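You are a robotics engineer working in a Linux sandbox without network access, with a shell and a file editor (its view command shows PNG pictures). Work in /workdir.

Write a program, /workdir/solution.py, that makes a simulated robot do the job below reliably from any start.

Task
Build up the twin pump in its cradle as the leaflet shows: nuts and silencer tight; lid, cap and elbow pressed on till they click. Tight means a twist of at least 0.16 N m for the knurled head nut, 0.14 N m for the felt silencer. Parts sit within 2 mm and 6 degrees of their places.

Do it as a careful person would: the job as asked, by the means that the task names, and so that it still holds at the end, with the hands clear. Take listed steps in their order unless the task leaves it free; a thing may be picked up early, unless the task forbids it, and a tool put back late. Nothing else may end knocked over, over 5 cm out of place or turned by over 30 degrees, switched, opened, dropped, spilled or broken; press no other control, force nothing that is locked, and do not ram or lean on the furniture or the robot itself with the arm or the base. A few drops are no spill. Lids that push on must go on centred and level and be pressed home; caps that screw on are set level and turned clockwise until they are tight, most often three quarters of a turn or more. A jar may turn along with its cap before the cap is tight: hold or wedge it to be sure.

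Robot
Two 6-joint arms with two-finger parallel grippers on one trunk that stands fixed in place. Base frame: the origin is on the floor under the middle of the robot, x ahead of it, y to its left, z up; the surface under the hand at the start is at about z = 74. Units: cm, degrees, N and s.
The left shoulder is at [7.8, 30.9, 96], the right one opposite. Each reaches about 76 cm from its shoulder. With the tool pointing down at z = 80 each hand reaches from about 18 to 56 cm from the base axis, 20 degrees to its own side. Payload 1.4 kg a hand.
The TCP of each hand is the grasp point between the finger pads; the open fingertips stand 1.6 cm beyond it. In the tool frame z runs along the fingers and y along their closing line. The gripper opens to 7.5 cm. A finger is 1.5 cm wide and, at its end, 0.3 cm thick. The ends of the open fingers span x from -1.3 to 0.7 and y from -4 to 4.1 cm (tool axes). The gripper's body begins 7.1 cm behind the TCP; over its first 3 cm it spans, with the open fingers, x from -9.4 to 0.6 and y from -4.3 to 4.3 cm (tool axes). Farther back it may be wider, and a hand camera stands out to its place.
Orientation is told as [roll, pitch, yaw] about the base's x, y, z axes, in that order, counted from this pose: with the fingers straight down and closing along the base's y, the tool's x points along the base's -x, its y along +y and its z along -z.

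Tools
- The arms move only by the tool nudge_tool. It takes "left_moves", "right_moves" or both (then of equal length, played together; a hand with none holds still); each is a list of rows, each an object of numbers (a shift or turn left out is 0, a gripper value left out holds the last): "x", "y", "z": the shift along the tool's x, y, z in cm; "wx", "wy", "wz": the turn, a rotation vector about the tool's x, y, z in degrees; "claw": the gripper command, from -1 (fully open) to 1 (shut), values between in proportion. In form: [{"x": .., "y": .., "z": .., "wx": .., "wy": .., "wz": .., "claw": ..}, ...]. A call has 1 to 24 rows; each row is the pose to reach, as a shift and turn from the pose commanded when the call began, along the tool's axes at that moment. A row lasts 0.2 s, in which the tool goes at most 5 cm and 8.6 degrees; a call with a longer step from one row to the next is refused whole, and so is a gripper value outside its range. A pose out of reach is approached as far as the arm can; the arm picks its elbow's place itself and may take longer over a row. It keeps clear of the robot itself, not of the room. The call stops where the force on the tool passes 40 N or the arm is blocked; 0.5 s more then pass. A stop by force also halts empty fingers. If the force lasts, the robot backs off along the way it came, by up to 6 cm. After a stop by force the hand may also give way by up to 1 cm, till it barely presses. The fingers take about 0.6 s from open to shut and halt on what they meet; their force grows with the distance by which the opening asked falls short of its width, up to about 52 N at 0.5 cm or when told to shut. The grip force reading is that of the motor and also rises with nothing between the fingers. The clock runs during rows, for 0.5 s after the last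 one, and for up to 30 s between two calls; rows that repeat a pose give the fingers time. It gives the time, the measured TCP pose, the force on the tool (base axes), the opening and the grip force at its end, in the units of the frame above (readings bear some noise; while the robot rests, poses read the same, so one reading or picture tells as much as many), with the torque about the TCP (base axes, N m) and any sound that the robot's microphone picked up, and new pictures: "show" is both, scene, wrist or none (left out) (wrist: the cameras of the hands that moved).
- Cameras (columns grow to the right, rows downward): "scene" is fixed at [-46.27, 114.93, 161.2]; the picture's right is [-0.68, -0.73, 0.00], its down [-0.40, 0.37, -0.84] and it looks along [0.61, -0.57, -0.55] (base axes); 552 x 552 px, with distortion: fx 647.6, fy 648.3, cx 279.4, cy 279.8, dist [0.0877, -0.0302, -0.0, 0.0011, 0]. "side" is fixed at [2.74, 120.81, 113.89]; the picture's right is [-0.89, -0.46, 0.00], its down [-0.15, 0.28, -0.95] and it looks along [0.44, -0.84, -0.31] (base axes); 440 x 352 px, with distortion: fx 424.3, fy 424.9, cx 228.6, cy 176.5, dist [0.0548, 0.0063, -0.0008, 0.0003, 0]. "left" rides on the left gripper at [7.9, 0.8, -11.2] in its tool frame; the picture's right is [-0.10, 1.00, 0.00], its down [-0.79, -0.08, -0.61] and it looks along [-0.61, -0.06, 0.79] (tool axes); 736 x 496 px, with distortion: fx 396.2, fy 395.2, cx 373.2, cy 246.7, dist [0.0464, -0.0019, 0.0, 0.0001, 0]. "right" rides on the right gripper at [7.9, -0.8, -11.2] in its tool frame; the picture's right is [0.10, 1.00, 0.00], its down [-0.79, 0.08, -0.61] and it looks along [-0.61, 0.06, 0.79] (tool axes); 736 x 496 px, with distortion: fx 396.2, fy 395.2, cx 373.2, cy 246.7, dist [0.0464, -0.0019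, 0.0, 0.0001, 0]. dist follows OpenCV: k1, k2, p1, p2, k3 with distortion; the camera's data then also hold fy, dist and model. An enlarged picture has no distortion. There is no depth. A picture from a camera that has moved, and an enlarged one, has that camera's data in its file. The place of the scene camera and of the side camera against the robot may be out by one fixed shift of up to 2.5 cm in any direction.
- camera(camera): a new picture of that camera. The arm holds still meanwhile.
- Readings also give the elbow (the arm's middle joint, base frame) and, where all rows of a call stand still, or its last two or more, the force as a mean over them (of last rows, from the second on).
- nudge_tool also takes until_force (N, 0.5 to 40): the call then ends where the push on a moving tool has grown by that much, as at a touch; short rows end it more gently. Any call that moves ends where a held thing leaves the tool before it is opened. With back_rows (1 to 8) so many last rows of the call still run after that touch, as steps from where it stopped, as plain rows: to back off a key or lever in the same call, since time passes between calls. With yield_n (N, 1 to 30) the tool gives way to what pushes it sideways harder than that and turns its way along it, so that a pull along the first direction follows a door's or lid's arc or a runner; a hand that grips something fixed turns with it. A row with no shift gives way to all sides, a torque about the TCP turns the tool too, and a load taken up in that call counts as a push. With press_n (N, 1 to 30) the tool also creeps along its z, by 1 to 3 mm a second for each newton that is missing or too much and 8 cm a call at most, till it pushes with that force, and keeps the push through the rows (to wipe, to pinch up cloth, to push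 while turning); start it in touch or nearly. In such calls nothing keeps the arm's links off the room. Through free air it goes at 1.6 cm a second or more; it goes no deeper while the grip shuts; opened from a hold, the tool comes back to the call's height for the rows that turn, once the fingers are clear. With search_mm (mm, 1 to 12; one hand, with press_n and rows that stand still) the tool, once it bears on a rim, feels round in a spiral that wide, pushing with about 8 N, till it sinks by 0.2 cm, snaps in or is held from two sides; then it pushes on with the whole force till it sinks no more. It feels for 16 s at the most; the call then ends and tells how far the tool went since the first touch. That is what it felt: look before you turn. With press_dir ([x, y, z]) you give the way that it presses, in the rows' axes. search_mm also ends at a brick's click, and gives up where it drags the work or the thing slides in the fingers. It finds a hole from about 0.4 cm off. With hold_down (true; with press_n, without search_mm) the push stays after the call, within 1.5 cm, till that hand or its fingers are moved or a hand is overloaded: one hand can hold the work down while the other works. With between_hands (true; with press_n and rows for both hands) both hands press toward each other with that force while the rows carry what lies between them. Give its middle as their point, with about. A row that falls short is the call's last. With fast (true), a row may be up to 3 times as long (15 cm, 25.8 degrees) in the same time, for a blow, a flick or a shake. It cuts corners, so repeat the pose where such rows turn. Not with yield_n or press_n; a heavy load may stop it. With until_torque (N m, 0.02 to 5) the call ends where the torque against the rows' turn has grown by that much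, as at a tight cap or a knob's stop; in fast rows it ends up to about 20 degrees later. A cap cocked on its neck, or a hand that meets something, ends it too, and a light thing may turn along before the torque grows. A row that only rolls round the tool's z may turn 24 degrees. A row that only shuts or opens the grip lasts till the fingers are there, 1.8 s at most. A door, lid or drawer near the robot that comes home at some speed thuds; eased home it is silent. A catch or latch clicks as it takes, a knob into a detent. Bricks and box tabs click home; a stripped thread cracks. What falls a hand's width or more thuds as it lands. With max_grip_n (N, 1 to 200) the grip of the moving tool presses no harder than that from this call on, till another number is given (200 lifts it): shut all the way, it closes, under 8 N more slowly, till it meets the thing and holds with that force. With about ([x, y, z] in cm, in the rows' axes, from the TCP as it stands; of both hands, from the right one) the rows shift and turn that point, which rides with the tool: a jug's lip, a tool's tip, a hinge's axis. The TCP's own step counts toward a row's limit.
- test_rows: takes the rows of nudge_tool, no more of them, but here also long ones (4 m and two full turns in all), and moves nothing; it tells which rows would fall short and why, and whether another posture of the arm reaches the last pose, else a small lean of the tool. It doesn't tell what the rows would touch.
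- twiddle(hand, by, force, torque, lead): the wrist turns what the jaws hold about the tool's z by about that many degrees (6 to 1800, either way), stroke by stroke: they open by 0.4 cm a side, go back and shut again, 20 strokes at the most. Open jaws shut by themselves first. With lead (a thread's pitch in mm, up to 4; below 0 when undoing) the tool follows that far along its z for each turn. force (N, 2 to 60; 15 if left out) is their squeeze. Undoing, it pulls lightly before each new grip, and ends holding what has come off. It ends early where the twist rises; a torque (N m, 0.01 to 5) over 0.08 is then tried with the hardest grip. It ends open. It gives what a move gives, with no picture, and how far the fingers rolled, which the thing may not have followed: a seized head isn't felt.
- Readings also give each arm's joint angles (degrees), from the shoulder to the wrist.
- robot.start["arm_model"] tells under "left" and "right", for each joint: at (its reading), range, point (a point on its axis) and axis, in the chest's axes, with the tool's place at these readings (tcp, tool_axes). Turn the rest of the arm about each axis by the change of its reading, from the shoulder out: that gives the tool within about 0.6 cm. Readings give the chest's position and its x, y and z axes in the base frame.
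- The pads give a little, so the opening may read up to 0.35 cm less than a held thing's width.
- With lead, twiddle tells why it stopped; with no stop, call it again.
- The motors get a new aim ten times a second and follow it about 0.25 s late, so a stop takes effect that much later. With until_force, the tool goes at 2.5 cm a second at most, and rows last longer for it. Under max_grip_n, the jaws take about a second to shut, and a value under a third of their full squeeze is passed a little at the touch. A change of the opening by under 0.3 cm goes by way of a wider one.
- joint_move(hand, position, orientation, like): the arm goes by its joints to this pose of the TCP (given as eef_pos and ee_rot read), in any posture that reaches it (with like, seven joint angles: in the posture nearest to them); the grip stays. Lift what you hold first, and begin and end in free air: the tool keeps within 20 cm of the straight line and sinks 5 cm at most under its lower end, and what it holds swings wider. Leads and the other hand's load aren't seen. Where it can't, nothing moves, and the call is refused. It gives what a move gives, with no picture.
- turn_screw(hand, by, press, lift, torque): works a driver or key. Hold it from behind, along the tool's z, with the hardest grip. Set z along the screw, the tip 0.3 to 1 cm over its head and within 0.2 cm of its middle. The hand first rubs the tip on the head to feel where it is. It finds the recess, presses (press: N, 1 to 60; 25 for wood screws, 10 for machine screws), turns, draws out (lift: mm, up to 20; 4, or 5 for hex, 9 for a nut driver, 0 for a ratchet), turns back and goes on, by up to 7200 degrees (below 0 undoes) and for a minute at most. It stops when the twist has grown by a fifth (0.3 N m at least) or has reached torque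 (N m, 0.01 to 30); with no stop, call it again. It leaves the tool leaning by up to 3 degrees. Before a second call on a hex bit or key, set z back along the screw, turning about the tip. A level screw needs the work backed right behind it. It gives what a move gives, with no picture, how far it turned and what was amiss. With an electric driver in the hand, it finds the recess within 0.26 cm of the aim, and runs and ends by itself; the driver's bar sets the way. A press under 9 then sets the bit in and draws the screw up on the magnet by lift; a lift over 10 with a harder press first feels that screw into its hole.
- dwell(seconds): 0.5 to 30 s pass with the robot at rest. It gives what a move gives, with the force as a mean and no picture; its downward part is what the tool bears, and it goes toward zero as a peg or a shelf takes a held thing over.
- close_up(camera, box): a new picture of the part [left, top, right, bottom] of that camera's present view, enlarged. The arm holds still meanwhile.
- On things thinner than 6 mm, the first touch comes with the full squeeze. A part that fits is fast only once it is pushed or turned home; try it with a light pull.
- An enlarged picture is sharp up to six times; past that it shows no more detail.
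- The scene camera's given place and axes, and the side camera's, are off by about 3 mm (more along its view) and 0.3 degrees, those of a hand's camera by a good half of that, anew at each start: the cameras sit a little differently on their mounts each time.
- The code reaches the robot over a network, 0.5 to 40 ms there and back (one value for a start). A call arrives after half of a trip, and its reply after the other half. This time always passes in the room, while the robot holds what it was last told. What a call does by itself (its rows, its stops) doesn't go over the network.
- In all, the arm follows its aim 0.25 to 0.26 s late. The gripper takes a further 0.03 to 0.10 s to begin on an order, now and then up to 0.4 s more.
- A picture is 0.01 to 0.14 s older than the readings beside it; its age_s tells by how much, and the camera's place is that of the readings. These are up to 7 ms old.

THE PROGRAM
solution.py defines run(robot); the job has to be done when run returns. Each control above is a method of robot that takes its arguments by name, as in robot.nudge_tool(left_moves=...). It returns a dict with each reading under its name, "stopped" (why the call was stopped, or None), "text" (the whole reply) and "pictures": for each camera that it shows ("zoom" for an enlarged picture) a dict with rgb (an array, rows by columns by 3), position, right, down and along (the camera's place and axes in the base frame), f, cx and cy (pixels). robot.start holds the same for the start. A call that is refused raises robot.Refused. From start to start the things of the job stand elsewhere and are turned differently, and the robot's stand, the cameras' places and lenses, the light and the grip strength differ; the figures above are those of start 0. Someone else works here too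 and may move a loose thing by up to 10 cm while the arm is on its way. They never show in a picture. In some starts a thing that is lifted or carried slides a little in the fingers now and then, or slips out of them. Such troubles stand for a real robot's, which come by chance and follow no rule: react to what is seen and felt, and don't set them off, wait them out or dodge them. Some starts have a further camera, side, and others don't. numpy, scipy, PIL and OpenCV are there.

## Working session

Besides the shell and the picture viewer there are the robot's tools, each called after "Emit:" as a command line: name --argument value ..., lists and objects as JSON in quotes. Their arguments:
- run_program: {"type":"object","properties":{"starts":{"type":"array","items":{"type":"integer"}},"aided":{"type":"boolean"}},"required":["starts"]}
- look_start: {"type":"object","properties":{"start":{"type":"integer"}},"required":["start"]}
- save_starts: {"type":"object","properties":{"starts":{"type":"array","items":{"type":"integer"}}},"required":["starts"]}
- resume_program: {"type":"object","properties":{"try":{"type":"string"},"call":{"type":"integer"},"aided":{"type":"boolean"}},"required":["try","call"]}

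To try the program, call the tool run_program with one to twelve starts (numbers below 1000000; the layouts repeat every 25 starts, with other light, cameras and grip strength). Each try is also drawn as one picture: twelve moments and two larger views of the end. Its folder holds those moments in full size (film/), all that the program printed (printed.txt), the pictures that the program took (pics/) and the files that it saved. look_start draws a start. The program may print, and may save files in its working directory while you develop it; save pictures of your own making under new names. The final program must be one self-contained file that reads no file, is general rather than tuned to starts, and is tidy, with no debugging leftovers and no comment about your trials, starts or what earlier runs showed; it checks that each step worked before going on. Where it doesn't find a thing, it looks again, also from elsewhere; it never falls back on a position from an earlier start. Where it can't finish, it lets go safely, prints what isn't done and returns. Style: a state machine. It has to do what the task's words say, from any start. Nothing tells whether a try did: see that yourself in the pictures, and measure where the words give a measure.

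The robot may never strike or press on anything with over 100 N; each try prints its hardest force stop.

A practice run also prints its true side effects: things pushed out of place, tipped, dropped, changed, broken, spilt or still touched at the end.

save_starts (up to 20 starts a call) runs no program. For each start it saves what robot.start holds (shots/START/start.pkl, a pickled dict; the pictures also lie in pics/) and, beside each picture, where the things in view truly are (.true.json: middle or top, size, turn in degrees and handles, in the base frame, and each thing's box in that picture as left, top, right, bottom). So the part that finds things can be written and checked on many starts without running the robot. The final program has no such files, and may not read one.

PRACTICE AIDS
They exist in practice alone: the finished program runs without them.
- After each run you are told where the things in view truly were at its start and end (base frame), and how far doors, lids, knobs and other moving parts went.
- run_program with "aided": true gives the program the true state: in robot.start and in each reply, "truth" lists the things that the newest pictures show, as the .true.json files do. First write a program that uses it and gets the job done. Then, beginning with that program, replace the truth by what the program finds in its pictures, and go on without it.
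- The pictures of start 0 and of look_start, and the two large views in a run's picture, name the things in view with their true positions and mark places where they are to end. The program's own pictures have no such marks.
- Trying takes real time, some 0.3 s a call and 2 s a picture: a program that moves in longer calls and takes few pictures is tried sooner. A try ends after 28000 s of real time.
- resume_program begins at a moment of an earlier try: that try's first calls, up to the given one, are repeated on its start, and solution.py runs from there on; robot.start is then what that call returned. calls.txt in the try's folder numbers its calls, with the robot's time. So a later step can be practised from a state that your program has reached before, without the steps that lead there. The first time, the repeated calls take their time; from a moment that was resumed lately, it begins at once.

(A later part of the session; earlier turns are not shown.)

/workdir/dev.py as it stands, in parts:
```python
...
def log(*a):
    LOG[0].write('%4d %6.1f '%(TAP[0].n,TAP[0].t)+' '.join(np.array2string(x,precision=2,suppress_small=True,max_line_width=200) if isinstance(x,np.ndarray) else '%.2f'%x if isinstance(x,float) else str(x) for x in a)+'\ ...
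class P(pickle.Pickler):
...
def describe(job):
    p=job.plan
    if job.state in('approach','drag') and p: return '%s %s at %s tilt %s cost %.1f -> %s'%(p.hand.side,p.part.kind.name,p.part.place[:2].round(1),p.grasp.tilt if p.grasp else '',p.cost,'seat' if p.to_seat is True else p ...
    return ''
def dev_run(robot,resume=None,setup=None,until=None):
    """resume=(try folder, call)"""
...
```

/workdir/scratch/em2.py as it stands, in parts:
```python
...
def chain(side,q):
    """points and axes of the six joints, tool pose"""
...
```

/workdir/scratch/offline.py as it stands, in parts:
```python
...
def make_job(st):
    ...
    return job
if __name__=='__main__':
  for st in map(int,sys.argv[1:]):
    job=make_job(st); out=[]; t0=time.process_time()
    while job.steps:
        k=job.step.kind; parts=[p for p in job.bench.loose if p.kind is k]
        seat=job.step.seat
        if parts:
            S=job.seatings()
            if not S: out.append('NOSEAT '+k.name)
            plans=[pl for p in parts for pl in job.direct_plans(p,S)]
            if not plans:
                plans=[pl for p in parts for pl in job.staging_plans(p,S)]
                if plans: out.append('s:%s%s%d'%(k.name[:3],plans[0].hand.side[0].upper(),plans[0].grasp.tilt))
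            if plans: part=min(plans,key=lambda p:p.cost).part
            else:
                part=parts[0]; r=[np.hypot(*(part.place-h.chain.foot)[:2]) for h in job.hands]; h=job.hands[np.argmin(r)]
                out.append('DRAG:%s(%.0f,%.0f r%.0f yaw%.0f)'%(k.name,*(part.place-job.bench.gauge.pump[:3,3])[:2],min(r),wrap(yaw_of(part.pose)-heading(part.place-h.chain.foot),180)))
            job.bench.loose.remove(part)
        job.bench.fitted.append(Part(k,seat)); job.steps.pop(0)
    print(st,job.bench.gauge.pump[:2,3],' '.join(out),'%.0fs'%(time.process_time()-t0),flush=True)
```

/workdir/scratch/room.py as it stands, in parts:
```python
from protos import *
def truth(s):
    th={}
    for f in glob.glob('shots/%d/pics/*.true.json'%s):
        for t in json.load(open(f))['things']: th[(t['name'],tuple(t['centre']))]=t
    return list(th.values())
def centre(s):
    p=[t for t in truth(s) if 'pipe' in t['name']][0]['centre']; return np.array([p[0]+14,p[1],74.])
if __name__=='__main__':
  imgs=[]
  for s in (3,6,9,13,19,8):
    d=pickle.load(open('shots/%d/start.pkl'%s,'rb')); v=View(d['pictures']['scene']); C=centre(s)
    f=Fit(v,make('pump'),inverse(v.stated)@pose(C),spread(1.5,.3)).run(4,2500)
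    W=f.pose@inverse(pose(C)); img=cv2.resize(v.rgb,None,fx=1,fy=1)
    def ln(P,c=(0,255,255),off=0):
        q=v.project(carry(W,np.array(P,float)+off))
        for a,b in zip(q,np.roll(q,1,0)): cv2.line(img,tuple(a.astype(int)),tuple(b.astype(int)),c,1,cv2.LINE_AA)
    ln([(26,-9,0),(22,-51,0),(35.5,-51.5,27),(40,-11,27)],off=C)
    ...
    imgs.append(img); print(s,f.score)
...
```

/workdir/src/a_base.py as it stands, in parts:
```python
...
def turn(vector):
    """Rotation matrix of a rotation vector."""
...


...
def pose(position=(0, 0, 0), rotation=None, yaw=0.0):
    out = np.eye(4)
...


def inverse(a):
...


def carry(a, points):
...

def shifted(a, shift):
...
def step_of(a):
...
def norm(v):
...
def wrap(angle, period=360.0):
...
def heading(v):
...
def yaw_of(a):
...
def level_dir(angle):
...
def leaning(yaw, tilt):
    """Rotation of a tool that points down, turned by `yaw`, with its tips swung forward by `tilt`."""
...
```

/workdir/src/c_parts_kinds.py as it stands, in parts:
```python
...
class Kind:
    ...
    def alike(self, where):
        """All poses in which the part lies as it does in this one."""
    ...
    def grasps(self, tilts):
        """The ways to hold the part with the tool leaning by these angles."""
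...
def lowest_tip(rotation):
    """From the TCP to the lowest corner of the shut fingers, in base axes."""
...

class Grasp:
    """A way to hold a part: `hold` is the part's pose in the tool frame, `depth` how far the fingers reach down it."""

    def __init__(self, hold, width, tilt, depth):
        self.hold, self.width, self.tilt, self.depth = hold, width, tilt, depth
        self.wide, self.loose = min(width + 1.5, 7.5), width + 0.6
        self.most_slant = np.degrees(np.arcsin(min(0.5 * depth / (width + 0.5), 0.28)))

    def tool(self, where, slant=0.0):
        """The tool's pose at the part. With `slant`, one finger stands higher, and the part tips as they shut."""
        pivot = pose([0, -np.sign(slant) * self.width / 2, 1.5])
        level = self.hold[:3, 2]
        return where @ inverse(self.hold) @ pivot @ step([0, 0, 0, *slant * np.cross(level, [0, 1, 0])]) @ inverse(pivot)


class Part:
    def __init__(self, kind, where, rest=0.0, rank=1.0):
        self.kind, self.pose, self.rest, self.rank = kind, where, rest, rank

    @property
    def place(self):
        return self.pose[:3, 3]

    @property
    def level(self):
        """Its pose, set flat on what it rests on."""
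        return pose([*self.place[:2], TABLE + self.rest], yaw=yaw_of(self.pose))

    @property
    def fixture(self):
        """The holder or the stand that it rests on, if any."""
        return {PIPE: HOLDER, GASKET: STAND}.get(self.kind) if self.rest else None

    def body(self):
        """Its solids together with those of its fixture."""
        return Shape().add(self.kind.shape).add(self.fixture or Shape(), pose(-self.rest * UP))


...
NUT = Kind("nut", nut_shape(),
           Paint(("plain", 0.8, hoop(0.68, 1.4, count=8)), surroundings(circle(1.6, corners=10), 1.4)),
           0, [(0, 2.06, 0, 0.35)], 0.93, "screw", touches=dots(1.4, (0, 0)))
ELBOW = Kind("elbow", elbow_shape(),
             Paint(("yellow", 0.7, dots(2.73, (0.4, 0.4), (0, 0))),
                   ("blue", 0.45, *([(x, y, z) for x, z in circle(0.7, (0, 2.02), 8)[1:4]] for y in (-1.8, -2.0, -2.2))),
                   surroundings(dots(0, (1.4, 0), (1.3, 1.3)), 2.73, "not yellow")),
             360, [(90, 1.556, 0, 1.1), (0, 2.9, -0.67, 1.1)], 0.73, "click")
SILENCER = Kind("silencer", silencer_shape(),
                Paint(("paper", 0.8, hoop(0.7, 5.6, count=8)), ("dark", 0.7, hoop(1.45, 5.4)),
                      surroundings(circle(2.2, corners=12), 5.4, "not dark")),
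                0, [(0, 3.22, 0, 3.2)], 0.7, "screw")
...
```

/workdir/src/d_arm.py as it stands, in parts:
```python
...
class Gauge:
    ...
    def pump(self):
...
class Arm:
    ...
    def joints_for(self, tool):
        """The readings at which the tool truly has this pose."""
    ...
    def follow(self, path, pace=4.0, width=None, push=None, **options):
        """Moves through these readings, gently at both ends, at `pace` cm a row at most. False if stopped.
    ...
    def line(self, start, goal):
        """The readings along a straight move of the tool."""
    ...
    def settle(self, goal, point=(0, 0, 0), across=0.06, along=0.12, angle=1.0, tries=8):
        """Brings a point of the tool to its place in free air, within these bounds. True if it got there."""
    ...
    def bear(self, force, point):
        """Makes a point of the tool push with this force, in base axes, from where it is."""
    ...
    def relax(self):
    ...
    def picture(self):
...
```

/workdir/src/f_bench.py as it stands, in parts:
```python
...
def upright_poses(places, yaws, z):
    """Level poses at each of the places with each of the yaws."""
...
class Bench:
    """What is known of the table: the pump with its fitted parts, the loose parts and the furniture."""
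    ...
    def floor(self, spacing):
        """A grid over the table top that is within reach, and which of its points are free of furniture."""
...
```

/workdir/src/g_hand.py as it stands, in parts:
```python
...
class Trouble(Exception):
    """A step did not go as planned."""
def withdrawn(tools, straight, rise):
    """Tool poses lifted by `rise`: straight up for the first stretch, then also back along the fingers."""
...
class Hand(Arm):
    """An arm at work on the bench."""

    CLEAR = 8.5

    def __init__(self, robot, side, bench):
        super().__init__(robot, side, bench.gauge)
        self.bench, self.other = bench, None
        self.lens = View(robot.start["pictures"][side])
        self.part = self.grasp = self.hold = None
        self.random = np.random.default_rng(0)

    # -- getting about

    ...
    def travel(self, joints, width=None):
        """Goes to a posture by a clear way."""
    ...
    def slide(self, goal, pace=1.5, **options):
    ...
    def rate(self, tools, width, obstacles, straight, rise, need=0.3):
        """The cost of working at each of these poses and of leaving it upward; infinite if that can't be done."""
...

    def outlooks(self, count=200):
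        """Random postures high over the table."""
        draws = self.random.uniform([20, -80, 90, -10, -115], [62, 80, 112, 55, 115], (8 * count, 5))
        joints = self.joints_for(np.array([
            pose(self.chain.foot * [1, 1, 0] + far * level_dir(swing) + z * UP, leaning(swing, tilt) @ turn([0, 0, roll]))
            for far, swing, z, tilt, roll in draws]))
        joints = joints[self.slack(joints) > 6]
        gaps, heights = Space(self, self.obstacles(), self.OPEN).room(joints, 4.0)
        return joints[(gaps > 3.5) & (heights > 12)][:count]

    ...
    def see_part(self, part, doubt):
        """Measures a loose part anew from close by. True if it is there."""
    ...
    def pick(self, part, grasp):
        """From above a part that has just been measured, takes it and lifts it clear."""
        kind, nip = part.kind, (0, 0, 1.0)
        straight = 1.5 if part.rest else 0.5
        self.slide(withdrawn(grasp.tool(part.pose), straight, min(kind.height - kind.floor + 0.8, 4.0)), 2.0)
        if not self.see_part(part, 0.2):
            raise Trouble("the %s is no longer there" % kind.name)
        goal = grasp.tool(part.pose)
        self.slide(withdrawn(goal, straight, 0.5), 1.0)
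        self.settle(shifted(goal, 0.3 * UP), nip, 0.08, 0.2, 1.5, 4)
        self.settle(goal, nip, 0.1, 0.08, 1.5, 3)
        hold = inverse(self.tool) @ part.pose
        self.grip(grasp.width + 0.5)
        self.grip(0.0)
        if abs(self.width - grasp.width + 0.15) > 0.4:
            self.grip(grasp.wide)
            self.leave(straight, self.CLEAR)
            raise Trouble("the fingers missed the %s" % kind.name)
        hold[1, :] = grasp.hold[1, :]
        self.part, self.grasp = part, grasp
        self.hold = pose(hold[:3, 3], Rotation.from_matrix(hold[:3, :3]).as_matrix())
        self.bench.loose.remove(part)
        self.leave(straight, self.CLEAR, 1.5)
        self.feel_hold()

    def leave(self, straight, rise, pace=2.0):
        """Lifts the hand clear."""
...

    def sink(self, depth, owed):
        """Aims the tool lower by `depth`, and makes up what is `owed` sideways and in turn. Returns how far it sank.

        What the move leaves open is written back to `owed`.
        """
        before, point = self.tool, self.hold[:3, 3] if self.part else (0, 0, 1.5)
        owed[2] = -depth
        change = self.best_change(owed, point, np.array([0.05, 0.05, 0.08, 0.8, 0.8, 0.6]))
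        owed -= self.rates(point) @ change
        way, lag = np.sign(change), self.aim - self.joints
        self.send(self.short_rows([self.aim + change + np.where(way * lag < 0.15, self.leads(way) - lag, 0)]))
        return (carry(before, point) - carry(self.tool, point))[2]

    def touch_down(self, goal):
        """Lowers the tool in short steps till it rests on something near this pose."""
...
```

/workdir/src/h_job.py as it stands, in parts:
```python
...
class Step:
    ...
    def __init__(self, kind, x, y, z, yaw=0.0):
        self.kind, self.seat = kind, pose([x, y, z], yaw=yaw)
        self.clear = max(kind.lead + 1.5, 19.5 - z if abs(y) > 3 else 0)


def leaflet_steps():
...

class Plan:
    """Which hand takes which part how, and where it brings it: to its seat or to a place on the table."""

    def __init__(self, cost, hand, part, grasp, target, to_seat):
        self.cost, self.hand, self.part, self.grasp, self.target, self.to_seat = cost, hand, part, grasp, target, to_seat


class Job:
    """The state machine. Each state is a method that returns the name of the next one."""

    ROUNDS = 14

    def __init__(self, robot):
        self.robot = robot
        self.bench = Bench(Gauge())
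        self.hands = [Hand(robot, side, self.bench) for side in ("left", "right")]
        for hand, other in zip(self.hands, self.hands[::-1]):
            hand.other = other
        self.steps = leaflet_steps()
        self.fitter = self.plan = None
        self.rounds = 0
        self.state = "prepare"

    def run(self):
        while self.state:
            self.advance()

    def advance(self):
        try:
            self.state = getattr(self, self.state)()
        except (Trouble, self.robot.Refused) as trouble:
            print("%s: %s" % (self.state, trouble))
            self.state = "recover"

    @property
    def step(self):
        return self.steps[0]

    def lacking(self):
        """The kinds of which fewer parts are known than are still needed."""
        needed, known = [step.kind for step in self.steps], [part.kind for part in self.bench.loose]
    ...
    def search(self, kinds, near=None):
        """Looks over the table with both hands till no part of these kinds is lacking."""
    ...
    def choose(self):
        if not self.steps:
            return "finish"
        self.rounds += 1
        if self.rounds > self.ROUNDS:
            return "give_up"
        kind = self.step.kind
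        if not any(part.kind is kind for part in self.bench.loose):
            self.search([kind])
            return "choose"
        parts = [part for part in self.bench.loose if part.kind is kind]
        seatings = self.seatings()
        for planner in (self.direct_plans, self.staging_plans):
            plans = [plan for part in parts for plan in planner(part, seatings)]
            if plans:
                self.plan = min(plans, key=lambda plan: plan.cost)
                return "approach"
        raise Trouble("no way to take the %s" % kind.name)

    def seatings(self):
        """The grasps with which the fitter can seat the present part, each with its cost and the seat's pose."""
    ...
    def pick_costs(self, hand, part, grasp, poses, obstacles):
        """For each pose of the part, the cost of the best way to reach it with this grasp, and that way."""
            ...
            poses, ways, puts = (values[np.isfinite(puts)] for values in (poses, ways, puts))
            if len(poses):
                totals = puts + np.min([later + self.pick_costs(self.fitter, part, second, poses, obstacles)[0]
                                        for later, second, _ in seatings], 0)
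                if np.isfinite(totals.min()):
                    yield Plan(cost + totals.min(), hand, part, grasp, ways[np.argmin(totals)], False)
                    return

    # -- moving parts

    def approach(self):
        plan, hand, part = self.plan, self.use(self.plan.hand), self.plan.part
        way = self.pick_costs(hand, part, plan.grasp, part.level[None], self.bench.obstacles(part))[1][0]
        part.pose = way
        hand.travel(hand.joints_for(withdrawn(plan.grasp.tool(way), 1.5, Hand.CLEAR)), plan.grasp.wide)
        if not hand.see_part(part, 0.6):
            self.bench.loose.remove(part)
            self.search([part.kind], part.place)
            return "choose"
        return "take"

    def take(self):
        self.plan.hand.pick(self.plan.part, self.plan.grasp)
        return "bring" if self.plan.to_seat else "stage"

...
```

View /tmp/m.png

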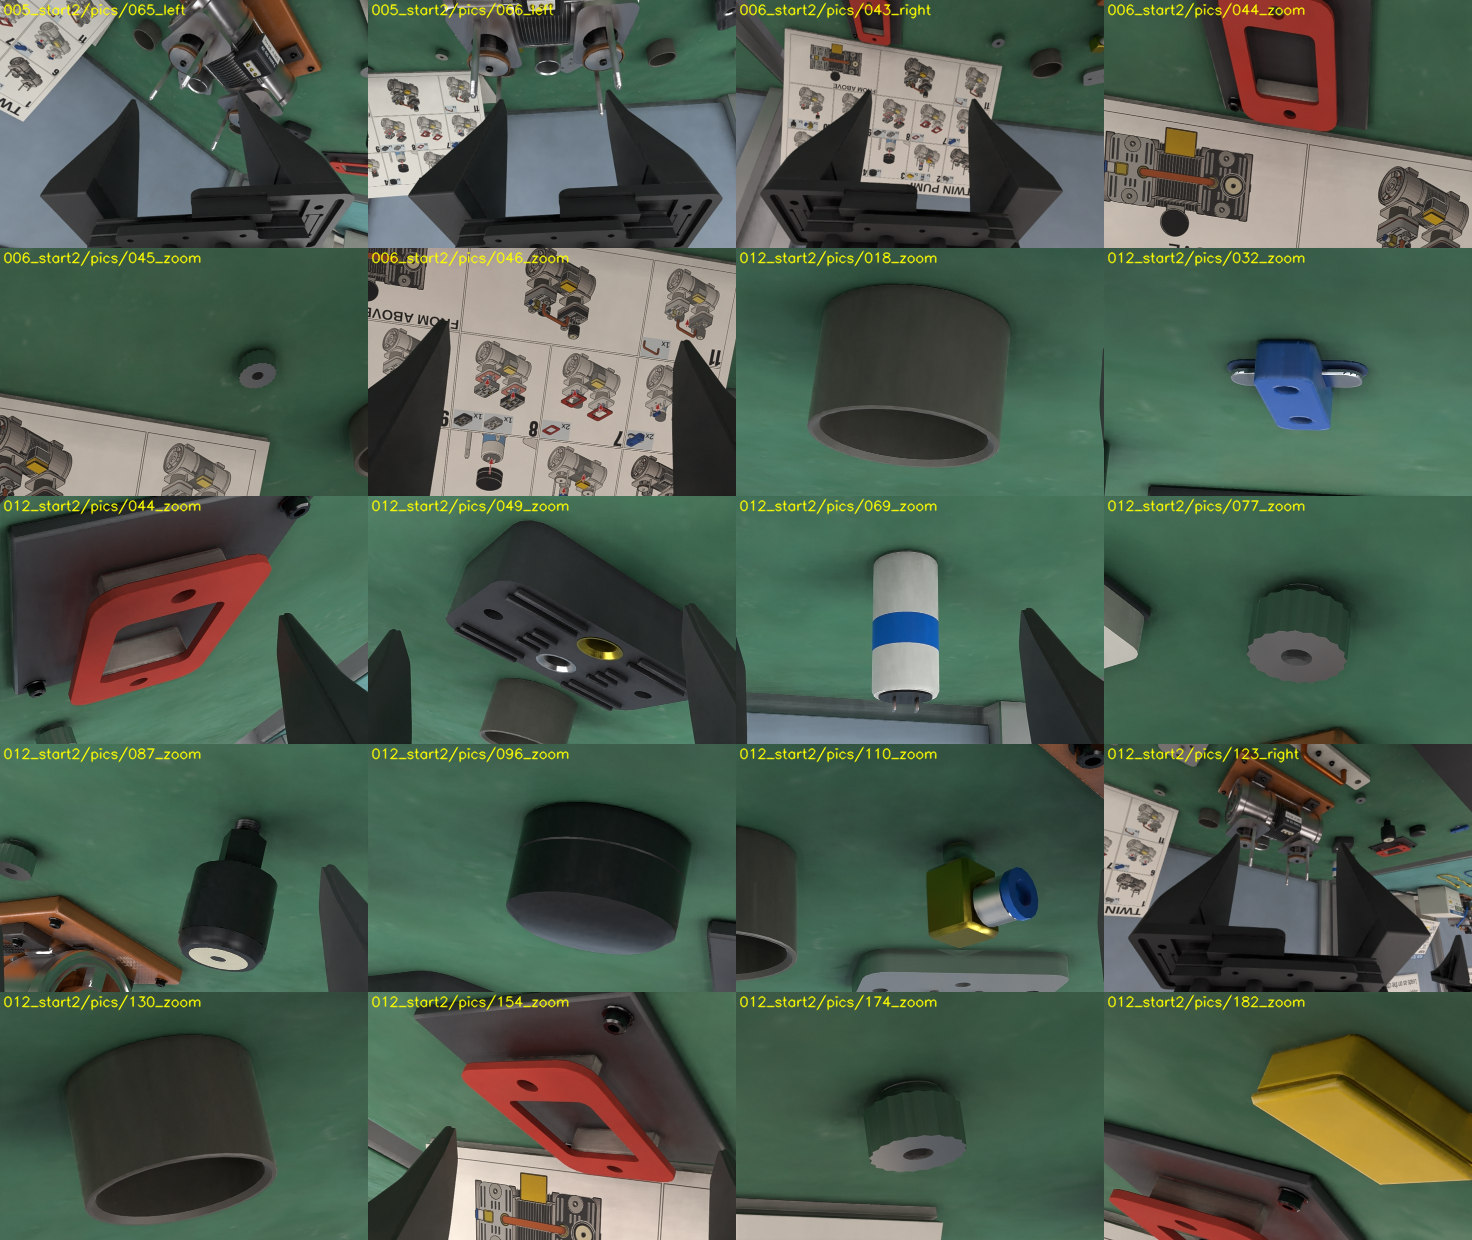

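```bash
cd /workdir && ./py - <<'E'
import re
def sub(f,a,b,cnt=1):
    s=open(f).read(); assert a in s,(f,a); open(f,'w').write(s.replace(a,b,cnt))
f='src/c_parts_kinds.py'
s=open(f).read()
a=s.index('class Grasp:'); b=s.index('class Part:')
s=s[:a]+'''class Grasp:
    """A way to hold a part: `hold` is the part's pose in the tool frame, `depth` how far the fingers reach down it."""

    def __init__(self, hold, width, tilt, depth):
        self.hold, self.width, self.tilt, self.depth = hold, width, tilt, depth
        self.wide, self.loose = min(width + 1.5, 7.5) if width else 0.0, width + 0.6

    def tool(self, where):
        """The tool's pose at the part."""
        return where @ inverse(self.hold)


'''+s[b:]
open(f,'w').write(s)
f='src/g_hand.py'
sub(f,"min(kind.height - kind.floor + 0.8, 4.0)","min(grasp.depth + 0.8, 4.0)")
sub(f,'''    def sink(self, depth, owed):''','''    def drag(self, part, touch, shift):
        """From above a part, sets the shut fingers on its top and pulls it over the table."""
        self.slide(withdrawn(touch.tool(part.pose), 1.5, 1.5), 2.0)
        self.see_part(part, 0.2)
        goal = touch.tool(part.pose)
        self.settle(shifted(goal, 0.6 * UP), self.TIPS, 0.2, 0.3, 2.5, 4)
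        self.touch_down(goal)
        self.bear(-self.DRAG_PUSH * UP, self.TIPS)
        start = self.tool
        self.follow(self.line(start, shifted(start, shift)), 0.8, push=self.DRAG_PUSH)
        part.pose = shifted(part.pose, (self.tool - start)[:3, 3] * [1, 1, 0])
        self.relax()
        self.leave(1.5, self.CLEAR)

    def sink(self, depth, owed):''')
sub(f,"    CLEAR = 8.5\n","    CLEAR = 8.5\n    DRAG_PUSH = 5.0\n")
f='src/h_job.py'
s=open(f).read()
a=s.index('class Plan:'); b=s.index('class Job:')
s=s[:a]+'''class Plan:
    """Which hand takes which part how, where it brings it, and the state that does so."""

    def __init__(self, cost, hand, part, grasp, target, then):
        self.cost, self.hand, self.part, self.grasp, self.target, self.then = cost, hand, part, grasp, target, then


class Planner:
    """Finds ways to get a part to its seat: straight, by way of a place on the table, or after dragging it nearer."""

    TILTS = range(-30, 56, 5)

    def __init__(self, bench, fitter, step):
        self.bench, self.fitter, self.hands, self.kind = bench, fitter, (fitter, fitter.other), step.kind
        self.seatings = []
        seats, obstacles = self.kind.alike(step.seat), bench.obstacles()
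        for grasp in self.kind.grasps(step.tilts):
            tools = withdrawn(grasp.tool(bench.gauge.pump @ seats), 1, 0.6)
            costs = fitter.rate(tools, grasp.loose, obstacles, 20, step.clear, 0.05)
            if np.isfinite(costs.min()):
                self.seatings.append((costs.min() + 0.04 * abs(grasp.tilt), grasp, seats[np.argmin(costs)]))

    def plan(self):
        """The best plan for any of the loose parts of the kind, or None."""
        for way in (self.direct, self.staged, self.dragged):
            plans = [plan for part in self.bench.loose if part.kind is self.kind
                     for plan in way(part, self.bench.obstacles(part))]
            if plans:
                return min(plans, key=lambda plan: plan.cost)
        return None

    def direct_costs(self, poses, obstacles):
        """For each pose of the part, the cost of seating it from there."""
        return np.min([cost + self.fitter.pick_costs(self.kind, grasp, poses, obstacles)[0]
                       for cost, grasp, _ in self.seatings], 0)

    def remoteness(self, poses):
        """How far each pose is beyond the fitter's easy reach."""
        return np.maximum(np.linalg.norm((poses[..., :3, 3] - self.fitter.chain.foot)[..., :2], axis=-1) - 42, 0)

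    def direct(self, part, obstacles):
        for cost, grasp, seat in self.seatings:
            cost += self.fitter.pick_costs(self.kind, grasp, part.level[None], obstacles)[0][0]
            if np.isfinite(cost):
                yield Plan(cost, self.fitter, part, grasp, seat, "bring")

    def staged(self, part, obstacles):
        kind, takes = self.kind, []
        for hand, grasp in itertools.product(self.hands, kind.grasps(self.TILTS)):
            cost = hand.pick_costs(kind, grasp, part.level[None], obstacles)[0][0]
            if np.isfinite(cost):
                takes.append((cost + 0.03 * abs(grasp.tilt), hand, grasp))
        grid, free = self.bench.floor(2.0)
        spots = upright_poses(grid[free], [0], TABLE)
        room = obstacles.gaps(spots[:, :3, 3] + 0.5 * UP, kind.radius, 4.0)
        spots, room = spots[room > 1.0], room[room > 1.0]
        halfway = []
        for cost, hand, grasp in sorted(takes, key=lambda take: take[0])[:6]:
            far = np.linalg.norm((spots[:, :3, 3] - hand.chain.foot)[:, :2], axis=1)
            way = np.linalg.norm(spots[:, :3, 3] - part.place, axis=1)
            worth = room - 0.2 * self.remoteness(spots) - 0.2 * np.maximum(np.abs(far - 36 - 0.35 * grasp.tilt) - 8, 0)
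            best = np.argsort(0.02 * way - worth)[:30]
            poses = upright_poses(spots[best, :3, 3], range(0, kind.period or 1, 20), TABLE)
            puts, ways = hand.pick_costs(kind, grasp, poses, obstacles)
            puts += 0.01 * np.linalg.norm(poses[:, :3, 3] - part.place, axis=1)
            poses, ways, puts = (values[np.isfinite(puts)] for values in (poses, ways, puts))
            if len(poses):
                totals = cost + puts + self.direct_costs(poses, obstacles)
                if np.isfinite(totals.min()):
                    return [Plan(totals.min(), hand, part, grasp, ways[np.argmin(totals)], "stage")]
                totals = cost + puts + 0.3 * self.remoteness(poses)
                if self.remoteness(poses[np.argmin(totals)]) < self.remoteness(part.pose) - 4:
                    halfway.append(Plan(totals.min() + 10, hand, part, grasp, ways[np.argmin(totals)], "stage"))
        return halfway

    def dragged(self, part, obstacles):
        kind = self.kind
        if part.rest or not len(kind.touches):
            return
        shifts = np.array([length * level_dir(angle) for angle in range(0, 360, 15) for length in (3, 5, 8, 11, 14)])
        track = carry(part.level, kind.bulk) + shifts[:, None, None] * np.linspace(0, 1, 8)[:, None, None]
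        gaps = obstacles.gaps(track, 0.0, 2.5).min(2)
        free = (gaps > np.minimum(gaps[:, :1] - 0.1, 1.0)).all(1) & (track[:, -1, :, 0].min(1) > Bench.NEAR_EDGE + 2)
        shifts, gaps = shifts[free], gaps[free]
        if not len(shifts):
            return
        ends = upright_poses(part.place + shifts, [yaw_of(part.pose)], TABLE)
        for hand in self.hands:
            touches = hand.touches(part, obstacles)
            if not touches:
                continue
            later = np.min([hand.pick_costs(kind, grasp, ends, obstacles)[0] + 0.06 * grasp.tilt
                            for grasp in kind.grasps([0, 15, 30, 40])], 0)
            far = np.linalg.norm((ends[:, :3, 3] - hand.chain.foot)[:, :2], axis=1)
            totals = np.minimum(later, 6 + 0.3 * np.abs(far - 40)) + 0.05 * np.linalg.norm(shifts, axis=1) - 0.5 * gaps.min(1)
            for k in np.argsort(totals)[:20]:
                stations = upright_poses(part.place + np.outer([0.33, 0.67, 1], shifts[k]), [yaw_of(part.pose)], TABLE)
                tools = np.array([touch.tool(stations) for _, touch in touches]).reshape(-1, 4, 4)
                costs = hand.rate(tools, 0.0, obstacles, 1.5, 4.0).reshape(len(touches), -1).max(1)
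                costs += [cost for cost, _ in touches]
                if np.isfinite(costs.min()):
                    yield Plan(totals[k] + costs.min(), hand, part, touches[np.argmin(costs)][1], shifts[k], "drag")
                    break


'''+s[b:]
a=s.index("        parts = [part for part in self.bench.loose if part.kind is kind]\n"); b=s.index("    # -- moving parts")
s=s[:a]+'''        self.plan = Planner(self.bench, self.fitter, self.step).plan()
        if self.plan is None:
            raise Trouble("no way to take the %s" % kind.name)
        return "approach"

'''+s[b:]
s=s.replace('''        way = self.pick_costs(hand, part, plan.grasp, part.level[None], self.bench.obstacles(part))[1][0]
        part.pose = way
        hand.travel(hand.joints_for(withdrawn(plan.grasp.tool(way), 1.5, Hand.CLEAR)), plan.grasp.wide)
''','''        if plan.then != "drag":
            part.pose = hand.pick_costs(part.kind, plan.grasp, part.level[None], self.bench.obstacles(part))[1][0]
        hand.travel(hand.joints_for(withdrawn(plan.grasp.tool(part.level), 1.5, Hand.CLEAR)), plan.grasp.wide)
''').replace('''        return "take"
''','''        return "drag" if plan.then == "drag" else "take"

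    def drag(self):
        hand, part = self.plan.hand, self.plan.part
        hand.drag(part, self.plan.grasp, self.plan.target)
        if not hand.see_part(part, 1.2):
            self.bench.loose.remove(part)
            self.search([part.kind], part.place)
        return "choose"
''').replace('''return "bring" if self.plan.to_seat else "stage"''','return self.plan.then')
s=s.replace('''        self.clear = max(kind.lead + 1.5, 19.5 - z if abs(y) > 3 else 0)
''','''        self.clear = max(kind.lead + 1.5, 19.5 - z if abs(y) > 3 else 0)
        self.tilts = (0, 10, 20, 30, 40) if kind in (NUT, ELBOW, SILENCER) else (0, 10, 20)
''')
open(f,'w').write(s)
sub('src/g_hand.py','''    def outlooks(self''','''    def pick_costs(self, kind, grasp, poses, obstacles):
        """For each pose of a part, the cost of the best way to reach it with this grasp, and that way."""
        ways = poses[:, None] @ kind.alike(np.eye(4))
        costs = self.rate(grasp.tool(ways.reshape(-1, 4, 4)), grasp.wide, obstacles, 1.5, self.CLEAR).reshape(len(poses), -1)
        return costs.min(1), ways[np.arange(len(poses)), costs.argmin(1)]

    def touches(self, part, obstacles):
        """The best ways to set the shut fingers on top of a part, each with its cost."""
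        swing, tools, tilts = heading(part.place - self.chain.foot), [], []
        for sway, tilt, roll in itertools.product((-40, 0, 40), range(0, 76, 5), (-90, -45, 0, 45, 90)):
            rotation = leaning(swing + sway, tilt) @ turn([0, 0, roll])
            tools += [pose(spot - lowest_tip(rotation), rotation) for spot in carry(part.level, part.kind.touches)]
            tilts += [tilt] * len(part.kind.touches)
        costs = self.rate(np.array(tools), 0.0, obstacles, 1.5, self.CLEAR) + 0.04 * np.array(tilts)
        return [(costs[k], Grasp(inverse(tools[k]) @ part.level, 0.0, tilts[k], 0.0))
                for k in np.argsort(costs)[:40] if np.isfinite(costs[k])]

    def outlooks(self''')
s=open('dev.py').read()
s=s.replace("'seat' if p.to_seat is True else p.target[:2,3].round(1))","'seat' if p.then=='bring' else 'drag %s'%p.target[:2].round(1) if p.then=='drag' else p.target[:2,3].round(1))").replace("if job.state in('approach','drag')","if job.state=='approach'")
open('dev.py','w').write(s)
s=open('scratch/offline.py').read()
s=s[:s.index("if __name__")]+'''if __name__=='__main__':
  for st in map(int,sys.argv[1:]):
    job=make_job(st); out=[]; t0=time.process_time(); worst=0
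    while job.steps:
        k=job.step.kind; seat=job.step.seat
        for rnd in range(6):
            parts=[p for p in job.bench.loose if p.kind is k]
            if not parts: break
            t1=time.process_time(); P=Planner(job.bench,job.fitter,job.step)
            if not P.seatings: out.append('NOSEAT '+k.name); break
            pl=P.plan(); worst=max(worst,time.process_time()-t1)
            if pl is None or rnd==5:
                part=parts[0]; r=[np.hypot(*(part.place-h.chain.foot)[:2]) for h in job.hands]; h=job.hands[np.argmin(r)]
                out.append('FAIL:%s(%.0f,%.0f r%.0f yaw%.0f)'%(k.name,*(part.place-job.bench.gauge.pump[:3,3])[:2],min(r),wrap(yaw_of(part.pose)-heading(part.place-h.chain.foot),180)))
                job.bench.loose.remove(part); break
            if pl.then=='bring': job.bench.loose.remove(pl.part); break
            out.append('%s:%s%s%d'%(pl.then[0],k.name[:3],pl.hand.side[0].upper(),pl.grasp.tilt))
            if pl.then=='drag': out[-1]+='(r%.0f,%.0f)'%(np.hypot(*(pl.part.place-pl.hand.chain.foot)[:2]),norm(pl.target)); pl.part.pose=shifted(pl.part.pose,pl.target)
            else: pl.part.pose,pl.part.rest=pl.target,0.0
        job.bench.fitted.append(Part(k,seat)); job.steps.pop(0)
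    print(st,job.bench.gauge.pump[:2,3].round(),' '.join(out),'%.0fs/%.0f'%(time.process_time()-t0,worst),flush=True)
'''
open('scratch/offline.py','w').write(s)
E
cat py; (./py scratch/offline.py 0 1 2 3 4 5 6 7 8 9 10 11 12 > /tmp/o1.txt 2>&1 & ./py scratch/offline.py 13 14 15 16 17 18 19 20 21 22 23 24 > /tmp/o2.txt 2>&1; wait); cat /tmp/o1.txt /tmp/o2.txt
```

```text
#!/bin/bash
PYTHONPATH=/workdir:/workdir/scratch:$PYTHONPATH exec python3 "$@"
0 [38. 26.] s:gasR5 s:silR0 d:nutL50(r70,11) 12s/2
1 [43. 31.] s:reeL35 s:gasL25 s:gasR20 s:blaL40 s:nutR0 s:nutR0 24s/5
2 [43. 21.] s:capL45 s:sleL30 s:valL25 s:gasR15 s:blaL5 s:silR0 18s/3
3 [43. 21.] s:capL35 d:valL15(r60,3) s:valL30 s:gasR15 d:blaL50(r73,14) s:blaL30 s:silR0 25s/3
4 [43. 21.] s:sleL30 s:gasR15 s:blaL30 s:silR5 s:nutR40 14s/2
5 [43. 31.] s:sleL25 s:gasL25 s:gasR20 d:blaL40(r69,14) s:blaL30 s:silR25 s:nutL-10 s:nutL-20 25s/5
6 [43. 21.] s:sleL30 s:valR0 s:valL50 s:reeR0 s:reeR50 s:gasR15 d:blaL55(r74,14) s:blaL30 s:silR0 27s/4
7 [43. 21.] s:capL30 s:sleL35 s:valL35 s:reeL30 s:gasR10 s:blaL40 s:silR0 s:nutR35 27s/3
8 [ 43. -29.] s:capR35 s:gasL0 s:gasR50 d:blaL65(r78,14) s:blaL40 s:silR20 s:nutL20 26s/4
9 [43. 21.] s:capL45 s:sleR15 s:valR40 d:valL30(r62,14) s:reeR0 s:reeR30 s:gasR15 d:blaL30(r60,11) s:silL0 33s/6
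10 [38. 26.] s:capL25 s:sleL25 s:reeR-10 s:gasR5 s:blaL45 s:silR0 s:nutR5 24s/3
11 [43. 26.] s:capL30 s:sleL25 s:sleR20 d:valL30(r64,11) d:valL15(r57,5) s:gasR15 s:silR0 22s/4
12 [43. 21.] s:sleL30 s:reeR15 s:gasR15 s:blaL50 s:silR0 s:nutR30 21s/3
13 [43. 21.] s:capL40 s:sleR0 s:valL25 d:reeL20(r29,14) s:gasR15 d:blaL25(r61,11) d:nutL60(r74,14) 21s/3
14 [38. 26.] s:gasR5 d:blaL45(r68,14) d:blaL15(r54,5) s:nutR-10 s:nutL-10 20s/5
15 [43. 21.] s:capL30 s:sleL30 s:valL0 s:gasR15 d:blaL40(r68,14) s:blaL-15 s:silR15 23s/3
16 [38. 26.] s:sleL30 s:valL30 d:valL0(r29,5) s:reeR-5 s:gasR5 d:blaL50(r72,14) s:blaL40 s:silL5 28s/3
17 [ 43. -29.] s:valR30 s:gasL0 s:gasR50 s:blaL0 s:nutL20 d:nutR55(r71,11) 15s/2
18 [38. 26.] s:valR0 d:valL15(r55,5) s:gasR5 d:blaL50(r73,14) d:blaL30(r61,11) d:nutR0(r41,3) 17s/3
19 [43. 21.] s:sleR0 d:valL25(r60,11) d:valL35(r65,14) s:gasR15 d:blaL35(r64,14) s:blaL15 s:silR0 26s/4
20 [43. 21.] s:sleR25 s:reeL25 s:gasR10 s:blaL40 s:silR0 20s/3
21 [43. 21.] s:sleL25 s:valR40 s:gasR15 d:blaL40(r67,14) s:silR0 s:nutR30 21s/3
22 [38. 26.] s:sleL30 s:gasR5 s:blaL35 s:silR0 17s/3
23 [43. 21.] s:valR0 s:gasR15 d:blaL45(r69,11) s:blaL40 d:silR15(r55,5) 19s/4
24 [43. 26.] s:valL35 d:valR0(r44,3) s:reeL25 s:gasR15 d:blaL55(r73,14) s:blaL40 25s/4
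```

```bash
cd /workdir
cat > solution.py <<'E'
import sys; sys.path[:0]=['/workdir/scratch','/workdir']
from dev import *
ST=int(os.getcwd().split('start')[-1])
def run(robot):
    if ST in (2,20):
        dev_run(robot,until=lambda j:j.state=='screw'); return
    job=dev_run(robot,until=lambda j:j.state=='choose')
    h=job.fitter
    if ST==3:
        job.use(h).travel(h.joints_for(pose([45,25,125],leaning(0,50)))); h.follow(h.line(h.tool,pose([48,25,130],leaning(0,75)))); h.picture()
        h.follow(h.line(h.tool,pose([48,25,135],leaning(0,110)))); h.picture()
        h.follow(h.line(h.tool,pose([45,25,110],leaning(0,30))))
    S={s.kind:s for s in leaflet_steps()}
    for k in {3:(BLACK_HEAD,PLATE),8:(BLACK_HEAD,),13:(BLACK_HEAD,NUT,REED)}[ST]:
        for rnd in range(2):
            part=max([p for p in job.bench.loose if p.kind is k],key=lambda p:min(norm(p.place-h.chain.foot) for h in job.hands))
            plans=list(Planner(job.bench,job.fitter,S[k]).dragged(part,job.bench.obstacles(part)))
            if not plans: log('no plan',k.name); break
            job.plan=min(plans,key=lambda p:p.cost); job.state='approach'; log(describe(job),yaw_of(part.pose),step_of(inverse(job.plan.grasp.hold)))
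            job.advance(); p0=part.pose.copy()
            if job.state!='drag': log(job.state); break
            job.advance(); log('DRAGGED',k.name,job.plan.target,part.place-p0[:3,3],yaw_of(part.pose)-yaw_of(p0),job.state,part in job.bench.loose)
            if norm(part.place-p0[:3,3])>0.6*norm(job.plan.target): break
E
```

```text
(no output)
```

Emit:
run_program --starts '[2,20,3,8,13]' --aided true

```text
start 2: the program ran to its end; ended at 1102 s after 858 calls; force stops 0; side effects: tw nut l0 is still touched; picture: runs/020_start2/film.png
truly, at the start (base frame, cm): twin cylinder sleeve middle [60.2, 43.5, 75.6], turned 71.0 degrees; pegged valve plate middle [61.8, 26.3, 74.8], turned 43.0 degrees; reed valve middle [24.1, 63.9, 74.4], turned 94.0 degrees; head gasket middle [40.5, 63.0, 75.8], turned -90.0 degrees; black intake head middle [49.4, 49.6, 75.1], turned 129.0 degrees; twin cylinder sleeve middle [60.7, 11.4, 75.6], turned -19.0 degrees; pegged valve plate middle [41.0, 2.5, 74.8], turned -96.0 degrees; reed valve middle [26.6, 7.2, 74.4], turned 57.0 degrees; head gasket middle [57.0, -21.0, 75.8], turned -90.0 degrees; silver outlet head middle [26.8, -19.9, 75.1], turned 62.0 degrees; copper link pipe middle [29.0, 21.0, 76.4], turned -90.0 degrees; twin pump capacitor middle [63.1, 62.2, 77.6], turned 97.0 degrees; knurled head nut middle [31.8, 34.2, 74.7], turned 147.0 degrees; knurled head nut middle [54.1, 60.6, 74.7], turned 68.0 degrees; knurled head nut middle [57.6, 0.5, 74.7], turned -123.0 degrees; knurled head nut middle [47.7, -6.4, 74.7], turned 75.0 degrees
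truly, at the end (base frame, cm): twin cylinder sleeve middle [43.1, 27.0, 86.6], turned 55.0 degrees; pegged valve plate middle [42.9, 15.0, 89.0], turned 90.0 degrees; reed valve middle [43.1, 27.1, 89.6], turned 89.0 degrees; head gasket middle [43.0, 26.9, 89.3], turned -90.0 degrees; black intake head middle [43.0, 27.0, 90.6], turned -90.0 degrees; twin cylinder sleeve middle [43.1, 15.0, 86.6], turned -50.0 degrees; pegged valve plate middle [43.1, 27.1, 89.0], turned -90.0 degrees; reed valve middle [43.0, 15.0, 89.6], turned 89.0 degrees; head gasket middle [42.9, 15.0, 89.3], turned -90.0 degrees; silver outlet head middle [43.0, 15.0, 90.6], turned -90.0 degrees; copper link pipe middle [29.0, 21.0, 76.4], turned -90.0 degrees; twin pump capacitor middle [49.0, 21.0, 85.7], turned 52.0 degrees; knurled head nut middle [46.4, 27.0, 93.0], turned 118.0 degrees; knurled head nut middle [54.1, 60.6, 74.7], turned 68.0 degrees; knurled head nut middle [57.6, 0.5, 74.7], turned -123.0 degrees; knurled head nut middle [47.7, -6.4, 74.7], turned 75.0 degrees
fitted 13 pump [43.39 20.82 74.3 ]

start 20: the program ran to its end; ended at 147 s after 71 calls; force stops 0; side effects: none; picture: runs/020_start20/film.png
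truly, at the start (base frame, cm): twin cylinder sleeve middle [59.1, 20.3, 75.6], turned -38.0 degrees; pegged valve plate middle [54.3, 39.4, 74.8], turned -5.0 degrees; reed valve middle [61.3, 46.6, 74.4], turned 47.0 degrees; head gasket middle [40.5, 63.0, 75.8], turned -90.0 degrees; black intake head middle [71.0, 26.7, 75.1], turned 88.0 degrees; twin cylinder sleeve middle [58.3, -2.8, 75.6], turned 75.0 degrees; pegged valve plate middle [42.7, -0.4, 74.8], turned 29.0 degrees; reed valve middle [40.4, 39.1, 74.4], turned -100.0 degrees; head gasket middle [56.6, -21.0, 75.8], turned -92.0 degrees; silver outlet head middle [37.7, -22.3, 75.1], turned 79.0 degrees; copper link pipe middle [29.0, 21.0, 76.4], turned -90.0 degrees; twin pump capacitor middle [22.5, 29.8, 77.6], turned 51.0 degrees; knurled head nut middle [60.7, 52.5, 74.7], turned -133.0 degrees; knurled head nut middle [38.5, 72.6, 74.7], turned -117.0 degrees; knurled head nut middle [54.7, 13.9, 74.7], turned 10.0 degrees; knurled head nut middle [51.3, 0.0, 74.7], turned 157.0 degrees
truly, at the end (base frame, cm): twin cylinder sleeve middle [59.1, 20.3, 75.6], turned -38.0 degrees; pegged valve plate middle [54.3, 39.4, 74.8], turned -5.0 degrees; reed valve middle [61.3, 46.6, 74.4], turned 47.0 degrees; head gasket middle [40.5, 63.0, 75.8], turned -90.0 degrees; black intake head middle [71.0, 26.7, 75.1], turned 88.0 degrees; twin cylinder sleeve middle [58.3, -2.8, 75.6], turned 75.0 degrees; pegged valve plate middle [42.7, -0.4, 74.8], turned 29.0 degrees; reed valve middle [40.4, 39.1, 74.4], turned -100.0 degrees; head gasket middle [56.6, -21.0, 75.8], turned -92.0 degrees; silver outlet head middle [37.7, -22.3, 75.1], turned 79.0 degrees; copper link pipe middle [29.0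, 21.0, 76.4], turned -90.0 degrees; twin pump capacitor middle [22.5, 29.8, 77.6], turned 51.0 degrees; knurled head nut middle [60.7, 52.5, 74.7], turned -133.0 degrees; knurled head nut middle [38.5, 72.6, 74.7], turned -117.0 degrees; knurled head nut middle [54.7, 13.9, 74.7], turned 10.0 degrees; knurled head nut middle [51.3, 0.0, 74.7], turned 157.0 degrees
take: the fingers missed the capacitor
Not done: capacitor, lid, cap, sleeve, sleeve, valve plate, valve plate, reed valve, reed valve, gasket, gasket, black head, silver head, nut, nut, nut, nut, elbow, silencer, pipe
fitted 0 pump [42.56 21.03 74.29]

start 3: the program ran to its end; ended at 199 s after 100 calls; force stops 0; side effects: none; picture: runs/020_start3/film.png
truly, at the start (base frame, cm): twin cylinder sleeve middle [23.7, 45.1, 75.6], turned 41.0 degrees; pegged valve plate middle [65.3, 19.3, 74.8], turned 98.0 degrees; reed valve middle [31.2, 39.3, 74.4], turned 47.0 degrees; head gasket middle [40.5, 63.0, 75.8], turned -90.0 degrees; black intake head middle [73.4, 57.4, 75.1], turned -47.0 degrees; twin cylinder sleeve middle [56.2, 27.8, 75.6], turned -170.0 degrees; pegged valve plate middle [35.4, -1.4, 74.8], turned 111.0 degrees; reed valve middle [32.8, 9.2, 74.4], turned 90.0 degrees; head gasket middle [57.0, -21.0, 75.8], turned -90.0 degrees; silver outlet head middle [33.9, -29.9, 75.1], turned -137.0 degrees; copper link pipe middle [29.0, 21.0, 76.4], turned -90.0 degrees; twin pump capacitor middle [65.4, 48.3, 77.6], turned -7.0 degrees; knurled head nut middle [37.5, 41.0, 74.7], turned 122.0 degrees; knurled head nut middle [52.9, 60.8, 74.7], turned -148.0 degrees; knurled head nut middle [46.5, 1.4, 74.7], turned 110.0 degrees; knurled head nut middle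 [55.1, -11.1, 74.7], turned 161.0 degrees
truly, at the end (base frame, cm): twin cylinder sleeve middle [23.7, 45.1, 75.6], turned 41.0 degrees; pegged valve plate middle [65.2, 19.4, 74.8], turned 97.0 degrees; reed valve middle [31.2, 39.3, 74.4], turned 47.0 degrees; head gasket middle [40.5, 63.0, 75.8], turned -90.0 degrees; black intake head middle [72.8, 57.4, 75.1], turned -54.0 degrees; twin cylinder sleeve middle [56.2, 27.8, 75.6], turned -170.0 degrees; pegged valve plate middle [35.4, -1.4, 74.8], turned 111.0 degrees; reed valve middle [32.8, 9.2, 74.4], turned 90.0 degrees; head gasket middle [57.0, -21.0, 75.8], turned -90.0 degrees; silver outlet head middle [33.9, -29.9, 75.1], turned -137.0 degrees; copper link pipe middle [29.0, 21.0, 76.4], turned -90.0 degrees; twin pump capacitor middle [65.4, 48.3, 77.6], turned -7.0 degrees; knurled head nut middle [37.5, 41.0, 74.7], turned 122.0 degrees; knurled head nut middle [52.9, 60.8, 74.7], turned -148.0 degrees; knurled head nut middle [46.5, 1.4, 74.7], turned 110.0 degrees; felt silencer middle [45.6, 39.7, 76.8], turned -115.0 degrees
fitted 0 pump [43.36 20.77 74.27]

start 8: the program ran to its end; ended at 193 s after 89 calls; force stops 0; side effects: none; picture: runs/020_start8/film.png
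truly, at the start (base frame, cm): twin cylinder sleeve middle [52.2, -7.9, 75.6], turned -137.0 degrees; pegged valve plate middle [40.6, -8.3, 74.8], turned 153.0 degrees; reed valve middle [31.0, -0.2, 74.4], turned -32.0 degrees; head gasket middle [40.5, 13.0, 75.8], turned -90.0 degrees; black intake head middle [73.3, -8.5, 75.1], turned 26.0 degrees; twin cylinder sleeve middle [22.3, -70.5, 75.6], turned -163.0 degrees; pegged valve plate middle [37.3, -49.1, 74.8], turned -20.0 degrees; reed valve middle [45.7, -54.0, 74.4], turned 73.0 degrees; head gasket middle [57.0, -71.0, 75.8], turned -90.0 degrees; silver outlet head middle [56.4, -49.8, 75.1], turned 28.0 degrees; copper link pipe middle [29.0, -29.0, 76.4], turned -90.0 degrees; twin pump capacitor middle [64.4, -9.5, 77.6], turned 99.0 degrees; knurled head nut middle [54.8, 6.8, 74.7], turned 78.0 degrees; knurled head nut middle [61.0, 21.3, 74.7], turned 151.0 degrees; knurled head nut middle [44.4, -77.8, 74.7], turned 63.0 degrees; knurled head nut middle [27.4, -47.0, 74.7], turned 9.0 degrees
truly, at the end (base frame, cm): twin cylinder sleeve middle [52.2, -7.9, 75.6], turned -137.0 degrees; pegged valve plate middle [40.6, -8.3, 74.8], turned 153.0 degrees; reed valve middle [31.0, -0.2, 74.4], turned -32.0 degrees; head gasket middle [40.5, 13.0, 75.8], turned -90.0 degrees; black intake head middle [73.2, -8.3, 75.1], turned 27.0 degrees; twin cylinder sleeve middle [22.3, -70.5, 75.6], turned -163.0 degrees; pegged valve plate middle [37.3, -49.1, 74.8], turned -20.0 degrees; reed valve middle [45.7, -54.0, 74.4], turned 73.0 degrees; head gasket middle [57.0, -71.0, 75.8], turned -90.0 degrees; silver outlet head middle [56.4, -49.8, 75.1], turned 28.0 degrees; copper link pipe middle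 [29.0, -29.0, 76.4], turned -90.0 degrees; twin pump capacitor middle [64.4, -9.5, 77.6], turned 99.0 degrees; knurled head nut middle [51.2, 10.2, 74.7], turned 81.0 degrees; knurled head nut middle [61.0, 21.3, 74.7], turned 151.0 degrees; knurled head nut middle [44.4, -77.8, 74.7], turned 63.0 degrees; knurled head nut middle [27.4, -47.0, 74.7], turned 9.0 degrees
fitted 0 pump [ 43.62 -28.57  74.29]

start 13: the program ran to its end; ended at 213 s after 123 calls; force stops 1, the hardest at 40 N; side effects: none; picture: runs/020_start13/film.png
truly, at the start (base frame, cm): twin cylinder sleeve middle [62.2, 37.2, 75.6], turned -80.0 degrees; pegged valve plate middle [49.0, 40.5, 74.8], turned 24.0 degrees; reed valve middle [32.9, 19.6, 74.4], turned 68.0 degrees; head gasket middle [40.5, 63.0, 75.8], turned -90.0 degrees; black intake head middle [63.2, 51.1, 75.1], turned -4.0 degrees; twin cylinder sleeve middle [46.5, -35.7, 75.6], turned 161.0 degrees; pegged valve plate middle [56.8, 4.5, 74.8], turned -75.0 degrees; reed valve middle [56.9, 24.3, 74.4], turned 6.0 degrees; head gasket middle [57.0, -21.0, 75.8], turned -90.0 degrees; silver outlet head middle [43.0, -6.2, 75.1], turned -179.0 degrees; copper link pipe middle [29.0, 21.0, 76.4], turned -90.0 degrees; twin pump capacitor middle [68.8, 20.3, 77.6], turned -103.0 degrees; knurled head nut middle [56.3, 34.3, 74.7], turned 154.0 degrees; knurled head nut middle [73.7, 58.7, 74.7], turned 150.0 degrees; knurled head nut middle [42.4, 2.6, 74.7], turned -173.0 degrees; knurled head nut middle [56.6, 19.0, 74.7], turned 68.0 degrees
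truly, at the end (base frame, cm): twin cylinder sleeve middle [62.2, 37.2, 75.6], turned -80.0 degrees; pegged valve plate middle [49.0, 40.5, 74.8], turned 24.0 degrees; reed valve middle [32.9, 19.6, 74.4], turned 68.0 degrees; head gasket middle [40.4, 63.1, 75.8], turned -89.0 degrees; black intake head middle [63.1, 50.9, 75.1], turned -5.0 degrees; twin cylinder sleeve middle [46.5, -35.7, 75.6], turned 161.0 degrees; pegged valve plate middle [56.8, 4.5, 74.8], turned -75.0 degrees; reed valve middle [56.9, 24.8, 74.4], turned 7.0 degrees; head gasket middle [57.0, -21.0, 75.8], turned -90.0 degrees; silver outlet head middle [43.0, -6.2, 75.1], turned -179.0 degrees; copper link pipe middle [29.0, 21.0, 76.4], turned -90.0 degrees; twin pump capacitor middle [68.8, 20.3, 77.6], turned -103.0 degrees; knurled head nut middle [56.3, 34.3, 74.7], turned 154.0 degrees; knurled head nut middle [73.8, 58.7, 74.7], turned 152.0 degrees; knurled head nut middle [42.4, 2.6, 74.7], turned -173.0 degrees; knurled head nut middle [56.6, 19.0, 74.7], turned 68.0 degrees
fitted 0 pump [42.55 21.26 74.29]
```

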